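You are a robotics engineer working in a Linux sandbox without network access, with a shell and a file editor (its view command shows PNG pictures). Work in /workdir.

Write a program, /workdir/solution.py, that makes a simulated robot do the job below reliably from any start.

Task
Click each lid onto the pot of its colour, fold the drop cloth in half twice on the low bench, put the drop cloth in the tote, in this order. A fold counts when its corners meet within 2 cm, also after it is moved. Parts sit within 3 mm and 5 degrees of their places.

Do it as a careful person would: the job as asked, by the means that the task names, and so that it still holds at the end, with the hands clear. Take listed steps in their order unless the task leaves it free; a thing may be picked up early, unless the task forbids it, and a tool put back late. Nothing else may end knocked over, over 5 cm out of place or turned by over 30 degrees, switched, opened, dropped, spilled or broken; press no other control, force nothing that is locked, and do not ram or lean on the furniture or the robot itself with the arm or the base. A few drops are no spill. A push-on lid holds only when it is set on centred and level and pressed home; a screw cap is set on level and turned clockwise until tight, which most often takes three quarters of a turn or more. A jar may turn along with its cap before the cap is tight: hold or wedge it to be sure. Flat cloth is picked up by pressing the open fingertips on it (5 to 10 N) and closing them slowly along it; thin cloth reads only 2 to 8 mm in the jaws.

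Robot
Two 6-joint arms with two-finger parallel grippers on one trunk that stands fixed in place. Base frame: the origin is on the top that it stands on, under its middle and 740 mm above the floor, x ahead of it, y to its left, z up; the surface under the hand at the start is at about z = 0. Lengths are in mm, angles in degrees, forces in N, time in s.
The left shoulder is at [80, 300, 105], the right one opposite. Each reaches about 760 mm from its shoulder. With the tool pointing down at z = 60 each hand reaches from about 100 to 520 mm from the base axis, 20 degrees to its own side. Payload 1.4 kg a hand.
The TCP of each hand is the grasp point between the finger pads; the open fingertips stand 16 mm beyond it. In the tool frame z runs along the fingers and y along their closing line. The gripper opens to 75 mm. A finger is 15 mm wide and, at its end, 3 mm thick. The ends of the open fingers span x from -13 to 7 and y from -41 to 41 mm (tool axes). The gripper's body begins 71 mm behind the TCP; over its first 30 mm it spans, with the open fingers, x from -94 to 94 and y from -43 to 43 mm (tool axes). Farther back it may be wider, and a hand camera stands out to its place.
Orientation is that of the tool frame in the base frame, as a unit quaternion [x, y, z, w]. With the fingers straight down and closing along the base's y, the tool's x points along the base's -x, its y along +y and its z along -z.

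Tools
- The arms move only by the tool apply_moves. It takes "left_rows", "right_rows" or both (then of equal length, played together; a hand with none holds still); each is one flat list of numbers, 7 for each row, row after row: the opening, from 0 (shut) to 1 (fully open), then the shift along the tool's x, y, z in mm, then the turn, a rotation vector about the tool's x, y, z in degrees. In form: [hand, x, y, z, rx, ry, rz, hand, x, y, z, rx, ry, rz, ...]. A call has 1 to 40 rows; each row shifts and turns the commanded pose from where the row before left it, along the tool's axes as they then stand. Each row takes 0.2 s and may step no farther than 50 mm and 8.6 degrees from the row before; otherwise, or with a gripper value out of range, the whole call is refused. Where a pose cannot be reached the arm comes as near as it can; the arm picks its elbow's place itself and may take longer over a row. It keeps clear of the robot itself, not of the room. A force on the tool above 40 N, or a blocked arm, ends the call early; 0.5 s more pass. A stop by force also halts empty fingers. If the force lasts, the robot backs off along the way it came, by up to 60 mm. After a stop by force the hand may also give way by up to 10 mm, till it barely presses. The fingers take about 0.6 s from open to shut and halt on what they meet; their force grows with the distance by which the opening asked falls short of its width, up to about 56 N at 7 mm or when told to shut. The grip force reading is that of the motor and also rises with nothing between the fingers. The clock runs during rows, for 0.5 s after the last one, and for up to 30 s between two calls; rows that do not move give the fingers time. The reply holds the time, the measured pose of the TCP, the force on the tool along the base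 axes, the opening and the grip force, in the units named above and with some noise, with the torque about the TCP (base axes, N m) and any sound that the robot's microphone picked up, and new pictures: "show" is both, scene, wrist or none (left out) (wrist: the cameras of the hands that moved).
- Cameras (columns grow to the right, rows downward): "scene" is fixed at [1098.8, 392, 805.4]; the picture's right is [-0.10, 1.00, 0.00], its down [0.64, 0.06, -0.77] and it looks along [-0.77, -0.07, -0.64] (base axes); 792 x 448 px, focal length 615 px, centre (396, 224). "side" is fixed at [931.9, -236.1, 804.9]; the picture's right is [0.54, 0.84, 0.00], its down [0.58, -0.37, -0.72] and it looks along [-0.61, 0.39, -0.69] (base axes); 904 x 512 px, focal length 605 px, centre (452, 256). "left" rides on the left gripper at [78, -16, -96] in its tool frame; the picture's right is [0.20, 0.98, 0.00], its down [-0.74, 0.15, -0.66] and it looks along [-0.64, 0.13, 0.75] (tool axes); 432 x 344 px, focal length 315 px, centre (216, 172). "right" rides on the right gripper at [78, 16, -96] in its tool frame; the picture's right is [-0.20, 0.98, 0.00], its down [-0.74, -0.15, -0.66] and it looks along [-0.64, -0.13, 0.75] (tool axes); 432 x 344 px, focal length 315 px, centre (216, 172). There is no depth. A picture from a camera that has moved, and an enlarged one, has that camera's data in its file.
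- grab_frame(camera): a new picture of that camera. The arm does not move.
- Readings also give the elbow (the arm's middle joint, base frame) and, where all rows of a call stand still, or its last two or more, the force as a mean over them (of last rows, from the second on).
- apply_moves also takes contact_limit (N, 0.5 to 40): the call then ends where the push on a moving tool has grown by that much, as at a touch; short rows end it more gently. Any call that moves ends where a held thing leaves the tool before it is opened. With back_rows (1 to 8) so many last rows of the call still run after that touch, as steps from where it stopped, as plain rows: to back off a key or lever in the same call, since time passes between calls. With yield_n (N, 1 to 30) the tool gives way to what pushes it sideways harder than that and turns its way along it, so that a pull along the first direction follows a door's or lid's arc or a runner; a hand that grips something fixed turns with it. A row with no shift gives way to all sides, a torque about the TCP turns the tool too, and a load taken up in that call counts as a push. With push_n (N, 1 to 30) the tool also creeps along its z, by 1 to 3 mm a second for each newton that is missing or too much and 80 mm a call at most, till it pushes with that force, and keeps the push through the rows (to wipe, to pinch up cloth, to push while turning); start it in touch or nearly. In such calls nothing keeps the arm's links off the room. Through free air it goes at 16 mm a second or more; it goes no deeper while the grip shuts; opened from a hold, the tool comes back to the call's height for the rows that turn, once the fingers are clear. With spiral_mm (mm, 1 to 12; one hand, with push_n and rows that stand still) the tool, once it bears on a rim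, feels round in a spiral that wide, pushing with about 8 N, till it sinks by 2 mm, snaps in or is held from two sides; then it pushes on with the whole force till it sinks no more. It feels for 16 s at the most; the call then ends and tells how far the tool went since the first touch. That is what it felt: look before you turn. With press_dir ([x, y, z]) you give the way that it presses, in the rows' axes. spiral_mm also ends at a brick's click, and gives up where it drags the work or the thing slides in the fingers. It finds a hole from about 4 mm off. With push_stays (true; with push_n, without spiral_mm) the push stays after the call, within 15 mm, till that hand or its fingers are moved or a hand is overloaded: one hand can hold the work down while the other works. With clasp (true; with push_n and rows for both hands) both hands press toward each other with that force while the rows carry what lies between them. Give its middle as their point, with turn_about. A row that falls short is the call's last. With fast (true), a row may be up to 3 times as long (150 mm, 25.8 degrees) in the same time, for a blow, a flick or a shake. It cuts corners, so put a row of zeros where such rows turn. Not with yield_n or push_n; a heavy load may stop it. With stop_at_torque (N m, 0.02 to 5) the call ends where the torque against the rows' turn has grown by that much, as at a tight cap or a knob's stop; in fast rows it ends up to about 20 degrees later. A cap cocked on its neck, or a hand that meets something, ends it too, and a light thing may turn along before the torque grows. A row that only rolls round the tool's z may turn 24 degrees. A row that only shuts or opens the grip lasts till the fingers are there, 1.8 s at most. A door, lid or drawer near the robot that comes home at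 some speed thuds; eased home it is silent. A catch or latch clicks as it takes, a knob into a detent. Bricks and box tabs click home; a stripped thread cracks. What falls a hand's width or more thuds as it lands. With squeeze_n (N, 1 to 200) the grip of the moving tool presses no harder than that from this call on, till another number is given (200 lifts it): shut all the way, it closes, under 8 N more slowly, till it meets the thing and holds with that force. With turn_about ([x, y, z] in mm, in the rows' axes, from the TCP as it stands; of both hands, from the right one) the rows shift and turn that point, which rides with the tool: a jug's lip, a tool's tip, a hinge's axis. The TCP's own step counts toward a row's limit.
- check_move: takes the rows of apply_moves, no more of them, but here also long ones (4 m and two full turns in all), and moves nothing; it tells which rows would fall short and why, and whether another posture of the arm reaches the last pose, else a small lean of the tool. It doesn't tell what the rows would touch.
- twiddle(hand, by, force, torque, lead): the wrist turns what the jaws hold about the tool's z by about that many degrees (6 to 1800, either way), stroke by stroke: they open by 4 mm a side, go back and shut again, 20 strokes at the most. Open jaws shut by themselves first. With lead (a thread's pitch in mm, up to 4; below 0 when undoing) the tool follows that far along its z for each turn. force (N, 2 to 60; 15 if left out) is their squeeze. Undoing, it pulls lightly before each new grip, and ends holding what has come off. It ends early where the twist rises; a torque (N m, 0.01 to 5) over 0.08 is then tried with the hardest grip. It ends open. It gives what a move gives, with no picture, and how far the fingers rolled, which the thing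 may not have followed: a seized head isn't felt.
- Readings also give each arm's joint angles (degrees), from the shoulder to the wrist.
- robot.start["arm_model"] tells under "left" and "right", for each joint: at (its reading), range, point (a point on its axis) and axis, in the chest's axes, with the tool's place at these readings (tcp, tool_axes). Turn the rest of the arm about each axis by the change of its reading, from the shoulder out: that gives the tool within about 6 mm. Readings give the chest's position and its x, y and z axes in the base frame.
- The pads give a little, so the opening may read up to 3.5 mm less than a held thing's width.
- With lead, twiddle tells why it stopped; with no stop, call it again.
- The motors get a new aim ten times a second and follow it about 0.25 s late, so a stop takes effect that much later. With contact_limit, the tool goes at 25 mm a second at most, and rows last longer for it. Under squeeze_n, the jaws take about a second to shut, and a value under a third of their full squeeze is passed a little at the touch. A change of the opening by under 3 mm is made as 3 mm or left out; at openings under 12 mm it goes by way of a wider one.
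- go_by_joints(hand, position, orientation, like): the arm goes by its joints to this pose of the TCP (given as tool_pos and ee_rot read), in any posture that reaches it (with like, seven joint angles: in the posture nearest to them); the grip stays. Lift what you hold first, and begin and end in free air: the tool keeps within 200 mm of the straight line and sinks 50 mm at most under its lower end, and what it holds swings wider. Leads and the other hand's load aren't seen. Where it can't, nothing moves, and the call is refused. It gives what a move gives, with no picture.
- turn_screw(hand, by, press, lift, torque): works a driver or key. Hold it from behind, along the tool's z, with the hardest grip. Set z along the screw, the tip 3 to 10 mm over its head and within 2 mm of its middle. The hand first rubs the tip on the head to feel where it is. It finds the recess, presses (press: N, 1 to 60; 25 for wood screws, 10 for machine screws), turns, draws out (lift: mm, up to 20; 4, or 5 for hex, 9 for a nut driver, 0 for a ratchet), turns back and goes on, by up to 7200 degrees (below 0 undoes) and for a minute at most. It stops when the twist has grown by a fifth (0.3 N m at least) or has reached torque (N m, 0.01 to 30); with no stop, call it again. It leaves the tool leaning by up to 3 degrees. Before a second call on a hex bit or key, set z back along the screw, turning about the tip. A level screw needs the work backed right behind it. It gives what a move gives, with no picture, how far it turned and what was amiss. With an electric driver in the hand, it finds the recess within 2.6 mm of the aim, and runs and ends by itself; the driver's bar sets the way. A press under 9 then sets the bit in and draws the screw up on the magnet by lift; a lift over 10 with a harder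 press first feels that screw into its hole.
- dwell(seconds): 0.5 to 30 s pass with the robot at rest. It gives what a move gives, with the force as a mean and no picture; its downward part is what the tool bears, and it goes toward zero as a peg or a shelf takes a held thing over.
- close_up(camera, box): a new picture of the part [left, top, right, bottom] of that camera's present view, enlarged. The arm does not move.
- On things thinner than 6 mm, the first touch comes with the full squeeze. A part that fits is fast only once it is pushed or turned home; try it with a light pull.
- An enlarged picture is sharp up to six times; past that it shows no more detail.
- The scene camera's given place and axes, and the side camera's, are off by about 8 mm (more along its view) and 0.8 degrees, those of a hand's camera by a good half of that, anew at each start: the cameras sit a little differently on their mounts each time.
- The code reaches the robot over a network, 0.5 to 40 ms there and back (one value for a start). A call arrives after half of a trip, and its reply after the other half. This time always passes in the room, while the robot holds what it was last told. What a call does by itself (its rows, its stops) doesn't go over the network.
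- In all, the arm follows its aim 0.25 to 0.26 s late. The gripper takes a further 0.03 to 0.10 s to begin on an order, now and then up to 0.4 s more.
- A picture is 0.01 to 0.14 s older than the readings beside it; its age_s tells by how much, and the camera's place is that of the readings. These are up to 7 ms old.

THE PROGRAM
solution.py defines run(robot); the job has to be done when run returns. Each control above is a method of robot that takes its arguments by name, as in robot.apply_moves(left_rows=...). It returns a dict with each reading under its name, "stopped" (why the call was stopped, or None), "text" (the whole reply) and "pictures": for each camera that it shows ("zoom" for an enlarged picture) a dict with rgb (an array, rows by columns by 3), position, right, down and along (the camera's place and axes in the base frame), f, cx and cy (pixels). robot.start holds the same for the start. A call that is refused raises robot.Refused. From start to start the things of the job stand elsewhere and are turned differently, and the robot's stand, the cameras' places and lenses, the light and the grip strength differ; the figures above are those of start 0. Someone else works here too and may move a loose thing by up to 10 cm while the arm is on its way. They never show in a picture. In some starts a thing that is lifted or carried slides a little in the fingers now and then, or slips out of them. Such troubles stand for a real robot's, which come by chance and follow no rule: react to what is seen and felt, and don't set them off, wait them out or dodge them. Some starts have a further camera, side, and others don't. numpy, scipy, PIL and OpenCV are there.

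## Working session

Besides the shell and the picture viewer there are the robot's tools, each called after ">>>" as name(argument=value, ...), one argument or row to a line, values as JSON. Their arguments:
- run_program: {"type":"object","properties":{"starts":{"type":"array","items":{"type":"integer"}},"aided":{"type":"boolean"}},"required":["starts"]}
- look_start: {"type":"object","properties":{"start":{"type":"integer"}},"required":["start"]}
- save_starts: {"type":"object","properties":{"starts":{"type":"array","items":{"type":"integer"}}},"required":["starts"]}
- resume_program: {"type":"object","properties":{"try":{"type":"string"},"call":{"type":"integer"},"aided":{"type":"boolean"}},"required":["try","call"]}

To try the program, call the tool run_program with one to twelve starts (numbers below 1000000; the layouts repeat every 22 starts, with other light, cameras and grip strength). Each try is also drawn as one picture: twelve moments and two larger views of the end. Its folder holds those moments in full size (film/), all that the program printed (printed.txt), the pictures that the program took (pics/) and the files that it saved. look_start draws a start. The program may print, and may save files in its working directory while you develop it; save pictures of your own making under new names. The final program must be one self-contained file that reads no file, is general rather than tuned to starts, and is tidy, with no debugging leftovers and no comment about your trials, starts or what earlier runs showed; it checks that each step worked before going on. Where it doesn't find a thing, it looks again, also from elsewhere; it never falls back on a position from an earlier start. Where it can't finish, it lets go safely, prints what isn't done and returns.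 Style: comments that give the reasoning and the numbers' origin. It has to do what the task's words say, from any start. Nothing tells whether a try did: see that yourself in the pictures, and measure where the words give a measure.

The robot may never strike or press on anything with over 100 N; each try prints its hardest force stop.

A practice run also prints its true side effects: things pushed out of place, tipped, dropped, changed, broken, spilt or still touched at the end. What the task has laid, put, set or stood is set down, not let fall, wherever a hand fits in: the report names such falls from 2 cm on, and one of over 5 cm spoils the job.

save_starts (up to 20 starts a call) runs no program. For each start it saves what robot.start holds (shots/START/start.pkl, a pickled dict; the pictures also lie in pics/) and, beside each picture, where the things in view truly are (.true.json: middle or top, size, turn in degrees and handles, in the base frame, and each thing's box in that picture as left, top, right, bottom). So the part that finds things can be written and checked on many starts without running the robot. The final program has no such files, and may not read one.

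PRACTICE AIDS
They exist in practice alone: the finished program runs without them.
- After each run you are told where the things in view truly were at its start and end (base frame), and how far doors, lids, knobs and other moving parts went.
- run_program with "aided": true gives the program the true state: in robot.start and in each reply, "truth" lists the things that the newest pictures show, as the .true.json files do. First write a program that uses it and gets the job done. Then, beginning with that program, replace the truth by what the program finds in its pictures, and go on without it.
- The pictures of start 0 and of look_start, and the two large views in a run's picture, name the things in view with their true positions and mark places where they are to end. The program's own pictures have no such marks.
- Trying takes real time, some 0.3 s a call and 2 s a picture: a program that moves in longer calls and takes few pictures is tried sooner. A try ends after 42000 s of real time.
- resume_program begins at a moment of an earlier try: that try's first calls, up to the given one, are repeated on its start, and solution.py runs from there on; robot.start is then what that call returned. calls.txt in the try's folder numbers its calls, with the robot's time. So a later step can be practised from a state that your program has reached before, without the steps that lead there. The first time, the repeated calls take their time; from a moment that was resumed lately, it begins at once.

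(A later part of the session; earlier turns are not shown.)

View /workdir/view/b.png

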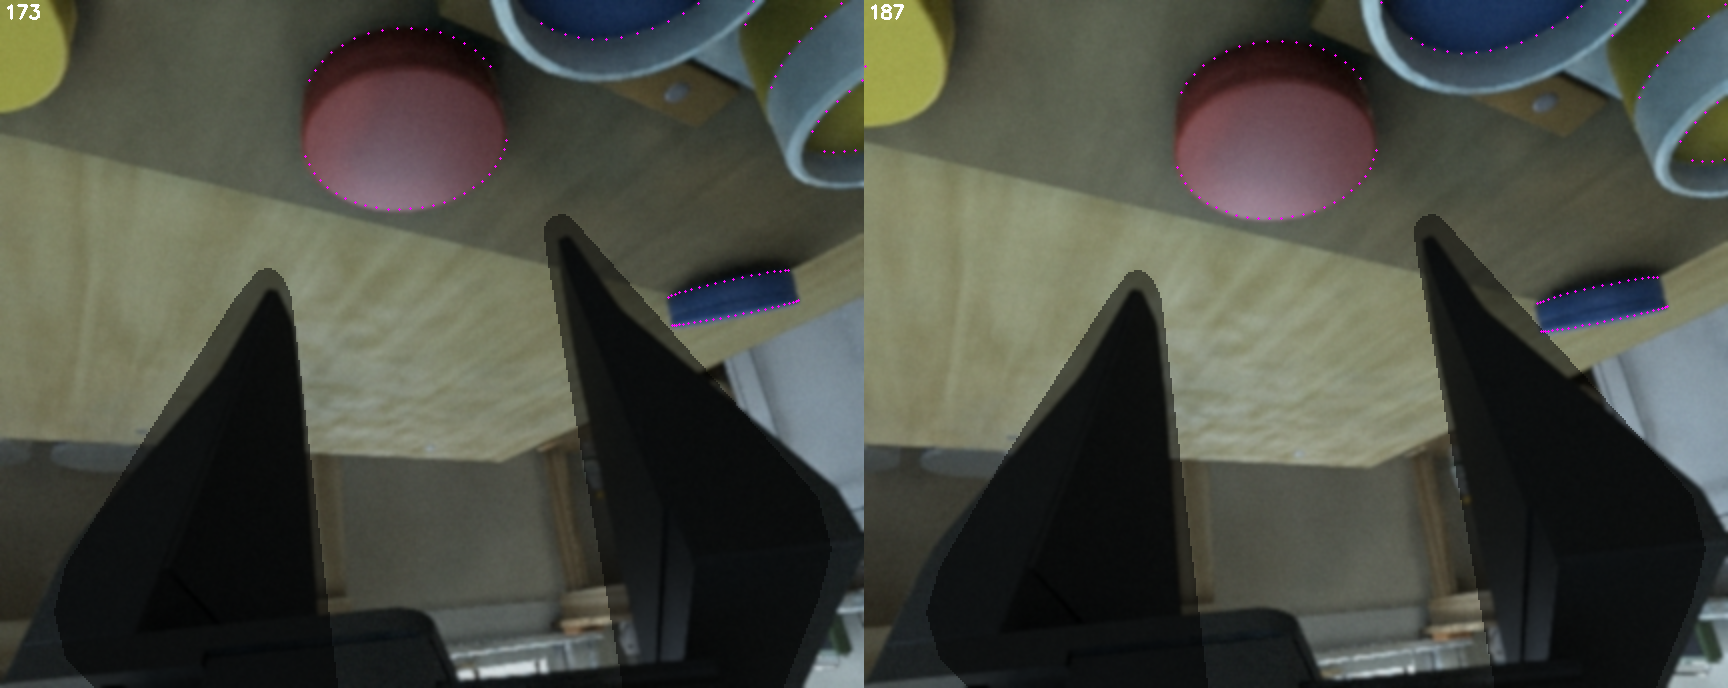

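View /workdir/view/a.png

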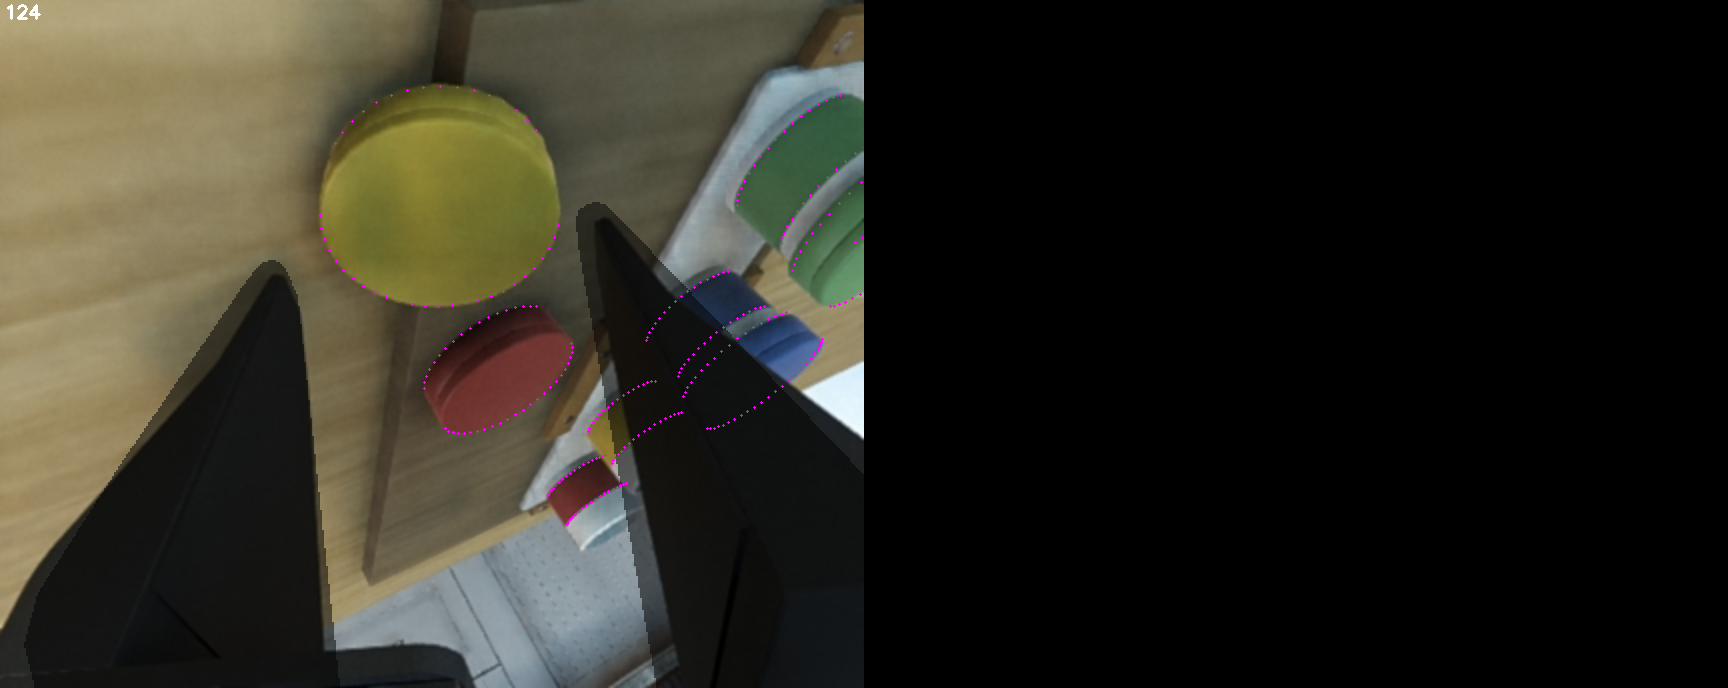

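```bash
cd /workdir/dev; cat > dbg.py <<'EOF'
"upto(RUN,n): replays, stops before call n+1, gives (globals, machine, last hand shot)"
import sys,runpy,os
os.environ['QUIET']='1'
from replay import *
import numpy as np
def upto(run,n,path='/workdir/solution.py'):
    g=runpy.run_path(path);G=g['run'].__globals__
    R=Replay(run,n+1);S=G['Surveyor'];hs=S.hand_shot;box={}
    def hand_shot(m,arm):
        box['m']=m;box['s']=hs(m,arm);return box['s']
    S.hand_shot=hand_shot
    try: g['run'](R)
    except End as e: pass
    return G,box['m'],box['s']
EOF
python3 -c "
from dbg import *
G,m,s=upto('020_start14',173)
lid=m.lids['red']
x=G['match_outline'](s,lid,m.bodies,4)
print(x.share,len(x.points),x.misfit()[0]*x.noise,x.noise,s.mm_per_pixel(lid.place))
im=np.hstack([s.scores[c] for c in s.scores]);cv2.imwrite('../view/a.png',im*255)
hsv=cv2.cvtColor(s.rgb.astype('f4')/255,cv2.COLOR_RGB2HSV)
print(np.c_[np.arange(8,112,4),s.rgb[8:112:4,200],hsv[8:112:4,200]*[1,100,100]].round())
"
```

```text
0.3333333333333333 14 [ 1.1  7.5  6.4  6.5  6.9  5.8  3.8  5.1 -0.6 -0.4 -1.  -0.4 -0.9  0. ] 1.8322349095875483 0.5457815451322825
[[  8.  31.  34.  28.  90.  18.  13.]
 [ 12.  28.  29.  24.  72.  17.  11.]
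 [ 16.  25.  10.   8.   7.  68.  10.]
 [ 20.  33.  15.  12.   9.  64.  13.]
 [ 24.  41.  19.  17.   5.  59.  16.]
 [ 28.  42.  20.  19.   3.  55.  16.]
 [ 32.  51.  26.  26.   0.  49.  20.]
 [ 36.  81.  50.  53. 354.  38.  32.]
 [ 40.  89.  59.  63. 352.  34.  35.]
 [ 44.  95.  65.  69. 352.  32.  37.]
 [ 48.  96.  66.  71. 350.  31.  38.]
 [ 52.  96.  69.  74. 349.  28.  38.]
 [ 56.  97.  71.  79. 342.  27.  38.]
 [ 60. 101.  76.  83. 343.  25.  40.]
 [ 64. 103.  78.  86. 341.  24.  40.]
 [ 68. 104.  80.  89. 338.  23.  41.]
 [ 72. 107.  85.  95. 333.  21.  42.]
 [ 76. 110.  90. 100. 330.  18.  43.]
 [ 80. 110.  90. 101. 327.  18.  43.]
 [ 84. 115.  98. 108. 325.  15.  45.]
 [ 88. 121. 103. 115. 320.  15.  47.]
 [ 92. 129. 107. 119. 327.  17.  51.]
 [ 96. 135. 111. 126. 323.  18.  53.]
 [100. 135. 115. 126. 327.  15.  53.]
 [104. 136. 118. 127. 330.  13.  53.]
 [108.  86.  91.  81.  90.  11.  36.]][ WARN:0@13.185] global loadsave.cpp:1063 imwrite_ Unsupported depth image for selected encoder is fallbacked to CV_8U.
```

View /workdir/view/a.png

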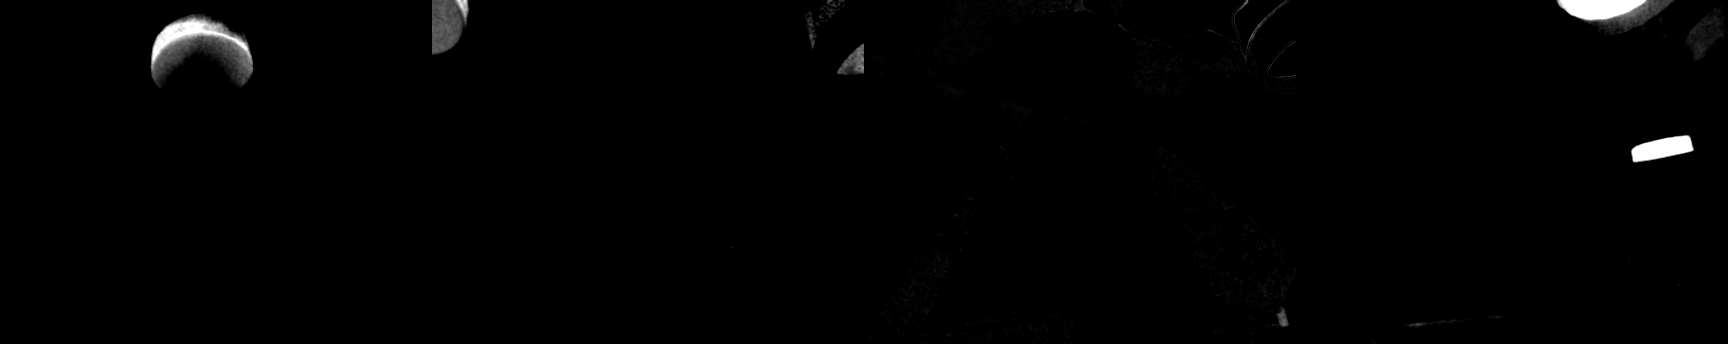

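```bash
cd /workdir/dev; cat > tr.py <<'EOF'
import sys
from replay import *
import numpy as np
np.set_printoptions(precision=1,suppress=True,linewidth=200)
rec=records(sys.argv[1]);a,b=int(sys.argv[2]),int(sys.argv[3]);h=sys.argv[4]
for n in range(a,min(b+1,len(rec))):
    name,k,r=rec[n]
    if 'clock' not in r or h+'_tool_pos' not in r: print(n,name);continue
    bd=[t['centre'] for t in r.get('truth') or [] if 'board' in t['name']]
    print(n,name[:5],len(k.get(h+'_rows',[]))//7,r['clock'],np.array(r[h+'_tool_pos']),'F',np.array(r[h+'_force']),'q',np.array(r[h+'_joint angles']),r[h+'_opening'],r[h+'_gripper_force'],bd,r['stopped'] or '')
EOF
python3 tr.py 020_start0 113 129 right;python3 tr.py 020_start0 156 165 right;  python3 tr.py 020_start0 177 216 right; python3 pics.py 020_start7 right 3 150 175; sed -n 120,140p ../runs/020_start7/calls.txt | cut -c1-150
```

```text
113 apply 5 199.4 [ 484.7 -117.9   23.8] F [-3.7 -1.3  0.6] q [22.4 41.2  0.  70.9 53.2 87.1 -2.8] 49.2 55.8 [[365.0, -35.0, 9.0]] 
114 apply 1 200.1 [ 484.8 -117.9   23.8] F [-4.  -1.   0.6] q [22.4 41.2  0.  70.9 53.2 87.1 -2.8] 49.2 56.1 [[365.0, -35.0, 9.0]] 
115 apply 16 203.9 [338.2 -18.6  77.9] F [1.9 1.7 0.6] q [45.5 24.   0.  85.3 56.4 92.6  8.7] 49.2 56.1 [[365.0, -35.0, 9.0]] 
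116 apply 1 204.6 [338.3 -18.5  77.8] F [2.2 1.6 0.4] q [45.5 23.8  0.  85.7 55.9 92.6  8.7] 49.2 55.8 [[365.0, -35.0, 9.0]] 
117 apply 3 205.8 [333.4 -14.5  74.7] F [0.  0.  1.2] q [45.5 24.1  0.  86.  55.6 90.5  8.4] 49.2 56.1 [[365.0, -35.0, 9.0]] 
118 apply 1 206.5 [333.2 -14.4  74.2] F [0.6 0.7 1.6] q [45.5 24.1  0.  86.1 55.5 90.5  8.4] 49.2 55.6 [[365.0, -35.0, 9.0]] 
119 apply 5 208.1 [334.2 -13.1  64.3] F [-0.6 -1.7  5.7] q [45.6 25.4  0.  86.3 54.7 90.6  8.2] 49.2 56.2 [[365.0, -35.0, 9.0]] 
120 apply 1 208.8 [334.4 -13.3  64. ] F [ 0.8 -2.2  4.6] q [45.6 25.5  0.  86.3 54.7 90.7  8.2] 49.2 55.8 [[365.0, -35.0, 9.0]] 
121 apply 3 210.0 [334.4 -13.6  59.6] F [ 0.2  0.  11.7] q [45.6 26.1  0.  86.4 54.6 90.8  8.1] 49.2 55.9 [[365.0, -35.0, 9.0]] 
122 apply 3 211.1 [334.5 -14.   59.2] F [ 0.1 -0.3 14.2] q [45.7 26.2  0.  86.4 54.7 90.9  8.1] 49.2 56.0 [[365.0, -35.0, 9.0]] 
123 apply 3 212.2 [334.4 -14.1  58.9] F [-0.4 -2.2 17.5] q [45.7 26.3  0.  86.3 54.7 91.   8.1] 49.2 55.8 [[365.0, -35.0, 9.0]] 
124 apply 3 213.4 [334.4 -15.   58.1] F [ 0.5 -1.5 21.9] q [45.7 26.3  0.  86.4 54.8 91.1  8. ] 49.2 55.4 [[365.0, -35.0, 9.0]] 
125 apply 3 214.5 [333.  -17.1  53. ] F [-1.7 -2.3 24.6] q [45.7 26.9  0.  86.7 55.  91.3  7.7] 49.2 56.2 [[365.0, -35.0, 9.0]] 
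126 apply 3 215.6 [334.4 -13.3  59.1] F [ 0.1 -2.   6. ] q [45.6 26.1  0.  86.5 54.4 90.6  7.8] 49.2 56.2 [[365.0, -35.0, 9.0]] 
127 apply 3 216.9 [334.1 -13.6  54.2] F [ 0.8 -1.1  0.5] q [45.7 26.9  0.  86.5 54.4 90.6  7.8] 64.2 0.0 [[365.0, -35.0, 9.0]] 
128 apply 5 218.5 [332.4 -15.1  89.2] F [ 0.6  0.6 -1.4] q [45.5 26.6  0.  78.9 63.3 90.2  7.7] 64.2 0.1 [[365.0, -35.0, 9.0]] 
129 apply 1 219.2 [331.9 -15.7  89.3] F [-0.6  0.2 -1.6] q [45.5 26.6  0.  78.9 63.5 90.2  7.7] 64.2 0.0 [[365.0, -35.0, 9.0]] 
156 apply 1 253.8 [401.3 -14.6  74.6] F [0.8 0.3 1.3] q [40.3 36.3  0.  67.3 62.2 92.2  3.8] 48.0 56.0 [[365.0, -35.0, 9.0]] 
157 apply 5 255.3 [402.  -14.6  63.8] F [0.  0.1 1.1] q [40.4 37.6  0.  67.6 61.6 92.5  3.8] 48.0 56.2 [[365.0, -35.0, 9.0]] 
158 apply 1 256.1 [402.  -14.6  62. ] F [-0.7 -1.   2.6] q [40.4 37.9  0.  67.6 61.6 92.5  3.9] 48.0 55.3 [[365.0, -35.0, 9.0]] 
159 apply 3 257.3 [401.6 -15.   61.2] F [-0.2  0.9  6.8] q [40.4 38.   0.  67.6 61.6 92.6  3.8] 48.0 55.8 [[365.0, -35.0, 9.0]] 
160 apply 3 258.4 [401.6 -15.5  60.5] F [-0.4  0.  11.1] q [40.4 38.1  0.  67.6 61.7 92.6  3.8] 48.0 56.3 [[365.0, -35.0, 9.0]] 
161 apply 3 259.5 [401.7 -15.6  59.6] F [ 0.7 -0.4 14.6] q [40.4 38.1  0.  67.7 61.7 92.6  3.8] 48.0 56.0 [[365.0, -35.0, 9.0]] 
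162 apply 3 260.6 [402.1 -14.1  60.5] F [-2.5 -1.2  2.8] q [40.2 38.1  0.  67.5 61.5 92.   3.9] 48.0 55.3 [[365.0, -35.0, 9.0]] 
163 apply 3 261.9 [401.4 -15.1  59. ] F [-2.1 -2.3  0.2] q [40.2 38.4  0.  67.4 61.9 91.9  3.9] 64.2 0.1 [[365.0, -35.0, 9.0]] 
164 apply 4 263.3 [401.8 -15.3  93.2] F [-2.9 -3.  -1.3] q [40.2 39.2  0.  58.2 70.6 92.   3.8] 64.2 0.0 [[365.0, -35.0, 9.0]] 
165 apply 1 264.0 [400.6 -16.1  93.2] F [-2.4 -2.9 -1.5] q [40.2 39.2  0.  58.2 70.9 92.   3.8] 64.2 0.1 [[365.0, -35.0, 9.0]] 
177 apply 1 279.1 [ 325.3 -100.2   23. ] F [ 1.2 -0.7  1.4] q [ 37.7   8.3   0.  119.5  31.5  90.9  -1.8] 48.0 55.3 [[365.0, -35.0, 9.0]] 
178 apply 17 283.0 [472.8 -11.7  81.3] F [-4.6 -2.2 -1.8] q [35.6 46.7  0.  48.8 64.2 91.4 -2.6] 48.0 55.9 [[365.0, -35.0, 9.0]] 
179 apply 1 283.7 [472.3 -12.1  81.3] F [-3.7 -2.5 -1.5] q [35.6 46.7  0.  48.8 64.4 91.4 -2.6] 48.0 56.5 [[365.0, -35.0, 9.0]] 
180 apply 3 284.9 [470.7 -10.   75.3] F [2.5 2.8 2.1] q [35.6 46.1  0.  51.3 62.3 90.7 -1.1] 48.0 56.2 [[365.0, -35.0, 9.0]] 
181 apply 1 285.6 [470.8  -9.5  75.4] F [3.7 1.8 0.9] q [35.6 46.1  0.  51.4 62.2 90.6 -1.1] 48.0 55.8 [[365.0, -35.0, 9.0]] 
182 apply 4 287.0 [470.4 -11.6  69.5] F [0.8 0.2 0.9] q [35.3 46.2  0.  52.5 61.6 90.3 -1.1] 48.0 55.8 [[365.0, -35.0, 9.0]] 
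183 apply 4 288.4 [470.5 -12.   68.7] F [3.3 2.1 0.9] q [35.2 45.9  0.  53.1 61.1 90.2 -1.1] 48.0 56.4 [[365.0, -35.0, 9.0]] 
184 apply 4 289.7 [470.7 -12.   68.9] F [ 1.9  1.2 -0.3] q [35.2 46.   0.  52.9 61.2 90.2 -1.1] 48.0 55.9 [[365.0, -35.0, 9.0]] 
185 apply 4 291.0 [470.8 -12.   69.2] F [ 1.8  1.3 -0.8] q [35.2 46.   0.  52.9 61.2 90.2 -1.1] 48.0 56.0 [[365.0, -35.0, 9.0]] 
186 apply 1 291.7 [470.9 -11.8  69.3] F [ 1.6  0.7 -1.7] q [35.2 45.9  0.  52.9 61.2 90.2 -1.1] 48.0 56.4 [[365.0, -35.0, 9.0]] 
187 apply 4 293.1 [470.1 -12.7  78.8] F [2.9 2.9 1.1] q [35.2 44.4  0.  53.7 60.9 90.2 -1.1] 48.0 55.3 [[365.0, -35.0, 9.0]] 
188 apply 4 294.4 [469.3 -12.7  76.8] F [0.6 1.2 1. ] q [35.2 44.6  0.  53.7 61.  90.2 -1.1] 48.0 55.8 [[365.0, -35.0, 9.0]] 
189 apply 4 295.8 [469.7 -12.4  76.9] F [-2.4 -1.8 -1.4] q [35.2 44.8  0.  53.4 61.2 90.2 -1.1] 48.0 55.8 [[365.0, -35.0, 9.0]] 
190 apply 4 297.1 [469.8 -12.5  76.8] F [-2.   0.  -0.2] q [35.2 44.7  0.  53.4 61.2 90.2 -1.1] 48.0 55.4 [[365.0, -35.0, 9.0]] 
191 apply 1 297.8 [469.8 -12.5  76.8] F [-2.4 -0.1 -0.5] q [35.2 44.7  0.  53.4 61.2 90.2 -1.1] 48.0 55.7 [[365.0, -35.0, 9.0]] 
192 apply 4 299.2 [471.2 -11.8  73. ] F [-2.2 -2.1 -1.3] q [35.2 45.5  0.  52.9 61.2 90.2 -1.1] 48.0 55.9 [[365.0, -35.0, 9.0]] 
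193 apply 4 300.5 [469.1 -10.4  73.2] F [-0.1  0.7  0.3] q [35.4 45.2  0.  53.5 60.9 90.2 -1. ] 48.0 55.8 [[365.0, -35.0, 9.0]] 
194 apply 4 301.8 [469.  -10.5  73.2] F [ 1.4  0.9 -0.3] q [35.4 45.1  0.  53.6 60.8 90.2 -1. ] 48.0 55.4 [[365.0, -35.0, 9.0]] 
195 apply 4 303.2 [468.8 -10.5  73.2] F [2.3 1.2 0.9] q [35.4 45.1  0.  53.7 60.8 90.2 -1. ] 48.0 55.5 [[365.0, -35.0, 9.0]] 
196 apply 1 303.9 [468.8 -10.5  73.2] F [1.9 1.3 1. ] q [35.4 45.1  0.  53.7 60.8 90.2 -1. ] 48.0 55.5 [[365.0, -35.0, 9.0]] 
197 apply 4 305.3 [467.6 -13.2  74.5] F [-2.8 -2.1 -0.6] q [35.9 49.   0.  46.  67.6 91.6 -2.8] 48.0 55.5 [[365.0, -35.0, 9.0]] 
198 apply 1 306.0 [467.  -14.   74.1] F [-5.2 -3.  -1.1] q [35.9 49.1  0.  45.9 67.9 91.7 -2.8] 48.0 55.7 [[365.0, -35.0, 9.0]] 
199 apply 4 307.4 [468.7 -11.   72.9] F [-4.5 -2.9 -1.2] q [36.1 50.3  0.  43.9 68.7 91.7 -2.9] 48.0 55.0 [[365.0, -35.0, 9.0]] 
200 apply 4 308.7 [468.5 -11.   73.1] F [-3.1 -2.6 -1. ] q [36.1 50.2  0.  44.  68.7 91.7 -3.1] 48.0 55.7 [[365.0, -35.0, 9.0]] 
201 apply 4 310.0 [469.2 -10.2  75.1] F [-1.1 -1.7 -0.7] q [36.1 50.1  0.  43.8 68.5 91.7 -3.1] 48.0 55.5 [[365.0, -35.0, 9.0]] 
202 apply 4 311.3 [469.2 -10.1  75. ] F [-0.5  0.6  0.4] q [36.1 50.1  0.  43.8 68.5 91.7 -3.1] 48.0 55.9 [[365.0, -35.0, 9.0]] 
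203 apply 5 312.9 [470.8  -8.8  65.3] F [-1.2 -1.8 -0.6] q [36.2 51.6  0.  43.4 68.2 91.7 -3.1] 48.0 55.5 [[365.0, -35.0, 9.0]] 
204 apply 1 313.6 [470.8  -8.5  64.6] F [-0.6 -1.2  0.6] q [36.2 51.6  0.  43.4 68.2 91.8 -3.1] 48.0 55.5 [[365.0, -35.0, 9.0]] 
205 apply 3 314.8 [470.7  -9.1  61.3] F [-2.7 -2.4  6.4] q [36.2 52.2  0.  43.  68.5 92.  -3.1] 48.0 55.4 [[365.0, -35.0, 9.0]] 
206 apply 3 315.9 [470.4  -9.3  61. ] F [-1.5 -3.3 10.7] q [36.3 52.8  0.  42.  69.3 92.  -3.2] 48.0 55.3 [[365.0, -35.0, 9.0]] 
207 apply 3 317.0 [470.  -10.1  60.7] F [-0.4 -0.3 14.8] q [36.2 52.6  0.  42.5 69.1 92.1 -3.2] 48.0 54.9 [[365.0, -35.0, 9.0]] 
208 apply 3 318.1 [469.3 -10.5  60. ] F [-2.5 -1.8 18.8] q [36.3 52.8  0.  42.2 69.5 92.1 -3.2] 48.0 55.0 [[365.0, -35.0, 9.0]] 
209 apply 3 319.3 [467.4 -11.8  57.8] F [-1.8 -1.3 23.2] q [36.3 52.6  0.  43.1 69.4 92.2 -3.2] 48.0 55.2 [[365.0, -35.0, 9.0]] 
210 apply 3 320.4 [466.4 -12.8  53.2] F [-1.  -1.3 25.1] q [36.3 53.1  0.  43.1 69.5 92.3 -3.2] 48.0 55.6 [[365.0, -35.0, 9.0]] 
211 apply 3 322.0 [471.1  -9.4  60. ] F [1.7 0.7 3.9] q [35.9 52.8  0.  42.2 69.  91.2 -3. ] 48.0 55.4 [[365.0, -35.0, 9.0]] stopped in row 3 (right hand): the arm was blocked; the commanded pose is now the measured one
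212 go_by 0 322.8 [471.7  -9.2  60.8] F [1.3 1.2 2.1] q [35.8 52.7  0.  42.1 68.9 91.1 -3. ] 48.0 55.6 [[365.0, -35.0, 9.0]] 
213 apply 3 324.1 [471.5  -8.7  60.9] F [0.9 0.2 1. ] q [35.9 52.8  0.  41.9 69.  91.1 -3. ] 63.9 0.1 [[365.0, -35.0, 9.0]] 
214 apply 7 326.1 [459.4 -20.2  61.4] F [-1.4 -0.8  0.2] q [35.7 61.9  0.  24.2 84.9 91.2 -3.1] 63.9 0.0 [[365.0, -35.0, 9.0]] 
215 apply 1 326.8 [460.8 -19.   65. ] F [ 1.8  1.6 -0.2] q [35.7 62.4  0.  22.4 85.6 91.3 -3.1] 63.9 0.0 [[365.0, -35.0, 9.0]] 
216 apply 15 330.5 [ 367.7 -384.9  190. ] F [-0.4  0.9 -0.4] q [-14.5  14.9   0.   71.9  85.2  92.8   3.5] 63.9 0.0 [[353.0, -41.0, 9.0]] 
3
120 187.9 s apply_moves
121 189.6 s apply_moves
122 190.3 s apply_moves
123 191.9 s apply_moves
124 192.6 s apply_moves
125 194.0 s apply_moves
126 195.3 s apply_moves
127 196.7 s apply_moves
128 198.0 s apply_moves
129 198.7 s apply_moves
130 199.5 s go_by_joints
131 200.9 s apply_moves
132 205.2 s apply_moves
133 205.9 s apply_moves
134 210.5 s apply_moves
135 211.8 s apply_moves
136 213.6 s apply_moves
137 215.5 s apply_moves
138 215.5 s close_up
139 215.5 s close_up
140 216.8 s apply_moves
```

```bash
cd /workdir/dev; python3 -c "
from replay import *
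import numpy as np
np.set_printoptions(precision=2,suppress=True,linewidth=200)
rec=records('020_start0')
for n in (210,211,212,213,214): 
    k=rec[n][1]
    print(n,np.reshape(k['right_rows'],(-1,7)) if 'right_rows' in k else k);print(rec[n][2]['text'][:1200] if n in (211,212,214) else '', rec[n][2]['right_ee_rot'])
"; python3 an9.py 020_start7 133 135 149 151
```

```text
210 [[ 0.    3.07  0.45  4.3  -0.1   0.98 -0.01]
 [ 0.    3.04  0.45  4.29 -0.1   0.98 -0.01]
 [ 0.    3.01  0.44  4.28 -0.1   0.98 -0.01]]
 [-0.333, 0.934, 0.017, 0.125]
211 [[ 0.    2.57  0.4   4.31 -0.09  0.89 -0.01]
 [ 0.    2.55  0.4   4.3  -0.09  0.89 -0.01]
 [ 0.    2.53  0.39  4.3  -0.09  0.89 -0.01]]
clock: 322.0
left_tool_pos: [271.0, 564.8, 270.5]
left_ee_rot: [0.856, -0.218, 0.362, -0.299]
left_force: [0.7, -0.3, -0.3]
left_ft_torque: [0.01, -0.02, 0.02]
left_opening: 75.0
left_gripper_force: 0.0
left_joint angles: [-76.0, -17.8, 0.0, 112.6, 42.1, 50.1, 91.9]
left_elbow: [45.0, 241.0, 356.1]
right_tool_pos: [471.1, -9.4, 60.0]
right_ee_rot: [-0.329, 0.934, 0.029, 0.136]
right_force: [1.7, 0.7, 3.9]
right_ft_torque: [0.17, -0.06, 0.09]
right_opening: 48.0
right_gripper_force: 55.4
right_joint angles: [35.9, 52.8, 0.0, 42.2, 69.0, 91.2, -3.0]
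right_elbow: [246.1, -165.0, 265.0]
right joints allow a turn about the tool's z of: [120.0, -110.0]
chest position: [-0.1, -0.1, 105.1]
chest axes: [[1.0, 0.0001, 0.0001], [-0.0001, 1.0, 0.0], [-0.0001, 0.0, 1.0]]
heard: snap
stops so far: 1
stopped in row 3 (right hand): the arm was blocked; the commanded pose is now the measured one [-0.329, 0.934, 0.029, 0.136]
212 {'hand': 'right', 'position': [471.1, -9.4, 60.0], 'orientation': [-0.329, 0.934, 0.029, 0.136]}
clock: 322.8
left_tool_pos: [271.0, 564.7, 270.5]
left_ee_rot: [0.856, -0.218, 0.362, -0.299]
left_force: [1.0, 0.2, 0.6]
left_ft_torque: [0.02, -0.01, 0.03]
left_opening: 75.0
left_gripper_force: 0.0
left_joint angles: [-76.0, -17.8, 0.0, 112.6, 42.1, 50.1, 91.8]
left_elbow: [45.0, 241.0, 356.1]
right_tool_pos: [471.7, -9.2, 60.8]
right_ee_rot: [-0.328, 0.934, 0.031, 0.138]
right_force: [1.3, 1.2, 2.1]
right_ft_torque: [0.2, -0.13, 0.06]
right_opening: 48.0
right_gripper_force: 55.6
right_joint angles: [35.8, 52.7, 0.0, 42.1, 68.9, 91.1, -3.0]
right_elbow: [247.1, -164.8, 264.9]
chest position: [-0.1, -0.1, 105.1]
chest axes: [[1.0, 0.0, 0.0], [0.0, 1.0, 0.0], [0.0, 0.0, 1.0]]
stops so far: 1 [-0.328, 0.934, 0.031, 0.138]
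213 [[0.28 0.   0.   0.   0.   0.   0.  ]
 [0.57 0.   0.   0.   0.   0.   0.  ]
 [0.85 0.   0.   0.   0.   0.   0.  ]]
 [-0.328, 0.934, 0.03, 0.138]
214 [[ 0.85  2.23 -1.97  1.71  0.01  1.28  0.21]
 [ 0.85 -2.25 -0.22 -8.3   0.01  0.02 -0.  ]
 [ 0.85 -1.83 -0.18 -6.79  0.01  0.02 -0.  ]
 [ 0.85 -1.45 -0.14 -5.4   0.01  0.02 -0.  ]
 [ 0.85  4.45  0.29  1.12 -0.07  1.46 -0.03]
 [ 0.85  8.8   0.61  6.69 -0.13  2.52 -0.05]
 [ 0.85  4.27  0.3   3.37 -0.06  1.26 -0.03]]
clock: 326.1
left_tool_pos: [271.0, 564.7, 270.5]
left_ee_rot: [0.856, -0.218, 0.362, -0.299]
left_force: [0.4, -0.1, 0.8]
left_ft_torque: [-0.03, -0.01, 0.0]
left_opening: 75.0
left_gripper_force: 0.0
left_joint angles: [-76.0, -17.8, 0.0, 112.6, 42.1, 50.1, 91.8]
left_elbow: [45.0, 241.0, 356.1]
right_tool_pos: [459.4, -20.2, 61.4]
right_ee_rot: [-0.331, 0.94, 0.012, 0.078]
right_force: [-1.4, -0.8, 0.2]
right_ft_torque: [0.03, -0.02, 0.01]
right_opening: 63.9
right_gripper_force: 0.0
right_joint angles: [35.7, 61.9, 0.0, 24.2, 84.9, 91.2, -3.1]
right_elbow: [265.0, -152.0, 229.0]
right joints allow a turn about the tool's z of: [120.0, -110.0]
chest position: [-0.1, -0.1, 105.1]
chest axes: [[1.0, 0.0, 0.0], [0.0, 1.0, 0.0], [0.0, 0.0, 1.0]]
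stops so far: 1 [-0.331, 0.94, 0.012, 0.078]
record ends
```

View /workdir/view/a.png

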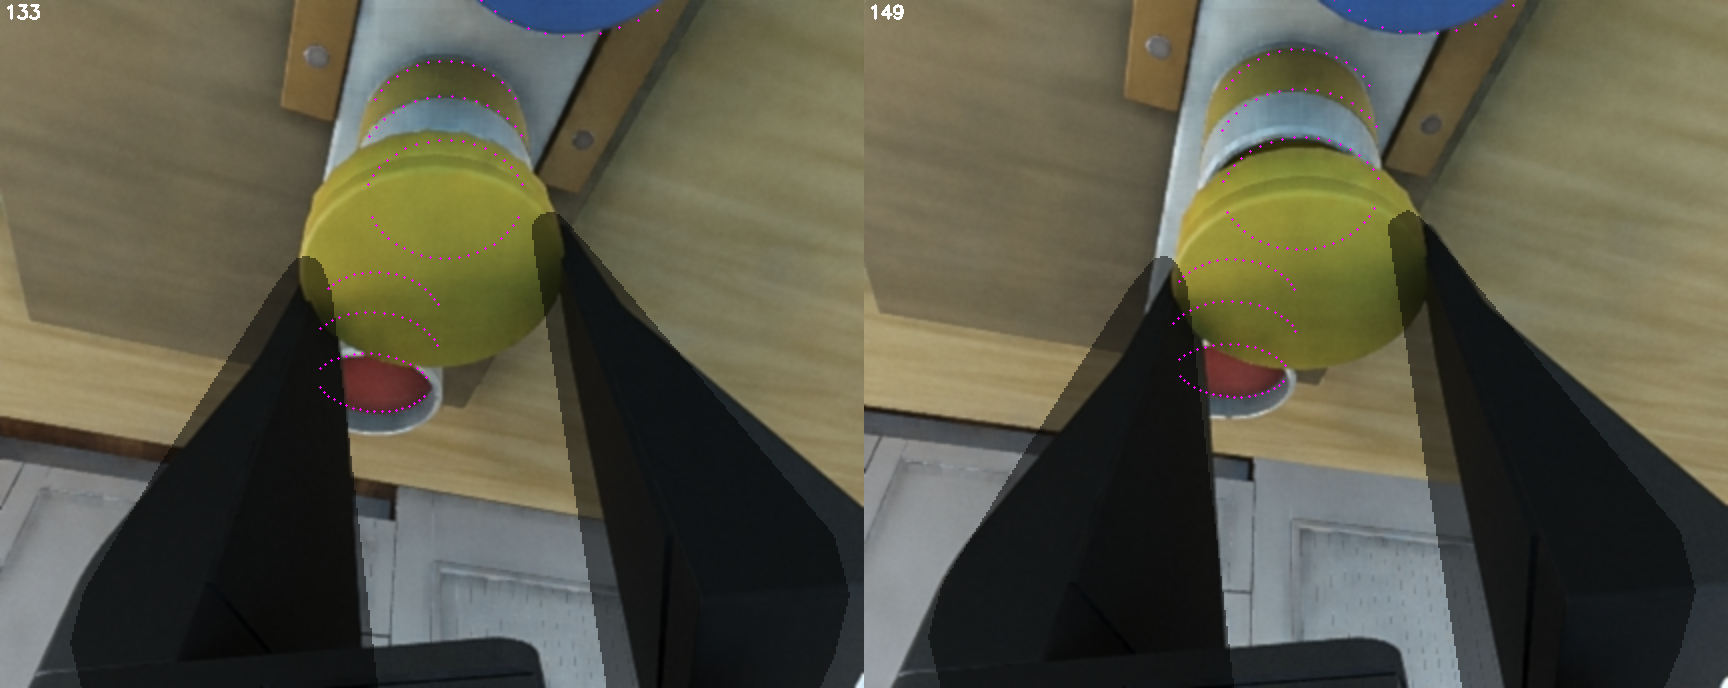

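```bash
cd /workdir; python3 - <<'EOF'
import re
def sub(path,old,new,count=1):
    s=open(path).read(); assert old in s,(path,old); open(path,'w').write(s.replace(old,new,count))
c='src/c_sight.py'
sub(c,'''def shifts(directions):''','''def colour_tints(rgb):
    """How far each pixel leans to each colour, above what bare wood shows. Unlike the
    scores, this still steps at an outline under glare or in deep shade."""
    r, g, b = np.moveaxis(cv2.GaussianBlur(rgb.astype(np.float32), (0, 0), 0.7), 2, 0)
    total = r + g + b + 50
    return {"red": np.maximum((r - g - 0.5 * np.maximum(g - b, 0)) / total, -0.03),
            "yellow": np.maximum((np.minimum(r, g) - b) / total, 0.07),
            "green": np.maximum((g - np.maximum(r, b)) / total, -0.01),
            "blue": np.maximum((b - np.maximum(r, g)) / total, 0.0)}


def shifts(directions):''')
sub(c,'''        self._scores = None

    @property
    def scores(self):
        self._scores = self._scores or colour_scores(self.rgb)
        return self._scores
''','''
    @cached_property
    def scores(self):
        return colour_scores(self.rgb)

    @cached_property
    def tints(self):
        return {colour: tint + 0.04 * self.scores[colour]
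                for colour, tint in colour_tints(self.rgb).items()}
''')
sub(c,"score = profile(shot.scores[body.colour], steps)","score = profile(shot.tints[body.colour], steps)")
sub(c,"best] > 0.35","best] > 0.035")
sub(c,"    # The score clips, which would shift the edge: place","    # The tint is not linear, which would shift the edge: place")
sub('src/a_core.py',"import itertools\n","import itertools\nfrom functools import cached_property\n")
EOF
cp solution.py exp/sol020.py; cat dev/an8.py exp/e2.py; ls runs
```

```text
import sys,os;os.environ['QUIET']='1'
from replay import *
g=runpy.run_path('/workdir/solution.py');globals().update({k:v for k,v in g.items() if k[:2]!='__'})
def resurvey(prefix):
    "the survey's fit on the recorded pictures, whatever the moves were"
    rec=records(prefix)
    class R: start=rec[0][2]
    m=Surveyor(R);shots={a:[] for a in m.arms};fixed=[];done=False
    for name,k,r in rec[1:]:
        if name=='apply_moves':
            old={a:a.reading for a in m.arms};m.take(r)
            for a in m.arms: a.slack=np.clip(a.slack+4*(a.reading[0]-old[a][0]),-BACKLASH,BACKLASH)
        for c,p in r['pictures'].items():
            if name=='grab_frame': fixed.append(FixedShot(p,m.cameras[c],m.arms))
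            elif name=='close_up': fixed.append(FixedShot(p,m.cameras[k['camera']],m.arms))
            else:
                if not done:
                    done=True;b=densest(fixed[:2],("red","yellow","green"),110);t=densest(fixed[:2],("blue",),90)
                    for sh in fixed[2:4]: m.add_shot(sh,45,b)
                    m.tote=max((seek_tote(sh,t) for sh in fixed[4:6]),key=lambda p:p[1])[0]
                    for sh in fixed[4:6]:
                        for reach in (20,10,4):
                            seen=match_all(sh,[m.tote],reach);adjust(m.sightings+seen,[m.tote.pose,*m.cameras.values()],2)
                        m.sightings+=seen
                a=getattr(m,c);sh=HandShot(p,a,m.other(a))
                if m.add_shot(sh,70 if len(shots[a])<2 else 35): shots[a].append(sh)
    for a in m.arms: m.sightings+=sight_fingers(shots[a])
    m.rematch();[l.settle() for l in m.lids.values()];m.rematch()
    return m,R.start['truth']
if __name__=='__main__':
  for pre in sys.argv[1:]:
    m,T=resurvey(pre);report(m,T)
    rows=[]
    for s in m.sightings:
        if isinstance(s.body,Fingers): continue
        r=s.misfit()[0]*s.noise;k=s.shot.mm_per_pixel(s.body.place)
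        for z in np.unique(s.points[:,2]):
            i=s.points[:,2]==z;rows.append((type(s.body).__name__,z,k,np.median(r[i]),r[i].std(),s.body.colour))
    for key in sorted({r[:2] for r in rows}):
        print(key[0],key[1],end=': ')
        for lo,hi in((0,.7),(.7,1.1),(1.1,1.7),(1.7,9)):
            x=np.array([r[2:5] for r in rows if r[:2]==key and lo<r[2]<=hi]).reshape(-1,3)
            print('n%2d px %5.2f mm %5.2f sd %.2f |'%(len(x),*( (x[:,1].mean(),(x[:,1]*x[:,0]).mean(),x[:,2].mean()) if len(x) else (0,0,0))),end=' ')
        print()
def report(m,truth):
    for name,d in (('pot lid',m.lids),):
        T=np.array([t['centre'] for t in truth if t['name']==name])
        for c,b in d.items():
            p=b.place+6.5*b.axes[:,2];print(' lid',c,p,p-T[norm(T-p).argmin()],'tilt',(norm(b.pose.value[3:5])/DEG).round())
    s=[t for t in truth if t['name']=='paint pot strip'][0]['centre']
    print(' pots',{c:(b.place-s)[:2].round(1).tolist() for c,b in m.pots.items()})
    t=[t for t in truth if t['name']=='tote']
    if m.tote and t: print(' tote',m.tote.place-t[0]['top'],heading(m.tote.axes[:,0])/DEG+90-t[0]['yaw'])
    for a in m.arms:
        e=a.errors.value;ss=[s for s in m.sightings if getattr(s.shot,'arm',0) is a]
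        print(a.name,len({s.shot for s in ss}),'rms %.2f'%np.sqrt(np.mean(np.concatenate([s.misfit()[0]**2 for s in ss]))),e[:6]/DEG,e[6:12]/DEG,e[12:15],e[15:18]/DEG,e[18:],'play',np.std([s.shot.play.value for s in ss],0)/DEG*10)
    for n,c in m.cameras.items():
        ss=[s for s in m.sightings if getattr(s.shot,'errors',0) is c]
        print(n,c.value[:3],c.value[3:]/DEG,len(ss),'rms %.2f'%np.sqrt(np.mean(np.concatenate([s.misfit()[0]**2 for s in ss]+[[0]]))))
def main(robot):
    m=Surveyor(robot);t=time.process_time()
    m.survey()
    report(m,robot.start['truth']);print(m.reply['clock'],time.process_time()-t)
003_start0
004_start2
005_start8
006_start18
006_start6
006_start9
007_start14
008_start14
009_start1
009_start6
010_start1
011_start0
011_start14
012_start0
012_start14
013_start14
014_start0
014_start14
014_start7
015_start14
016_start0
016_start14
017_start0
017_start14
018_start0
019_start0
020_start0
020_start14
020_start7
```

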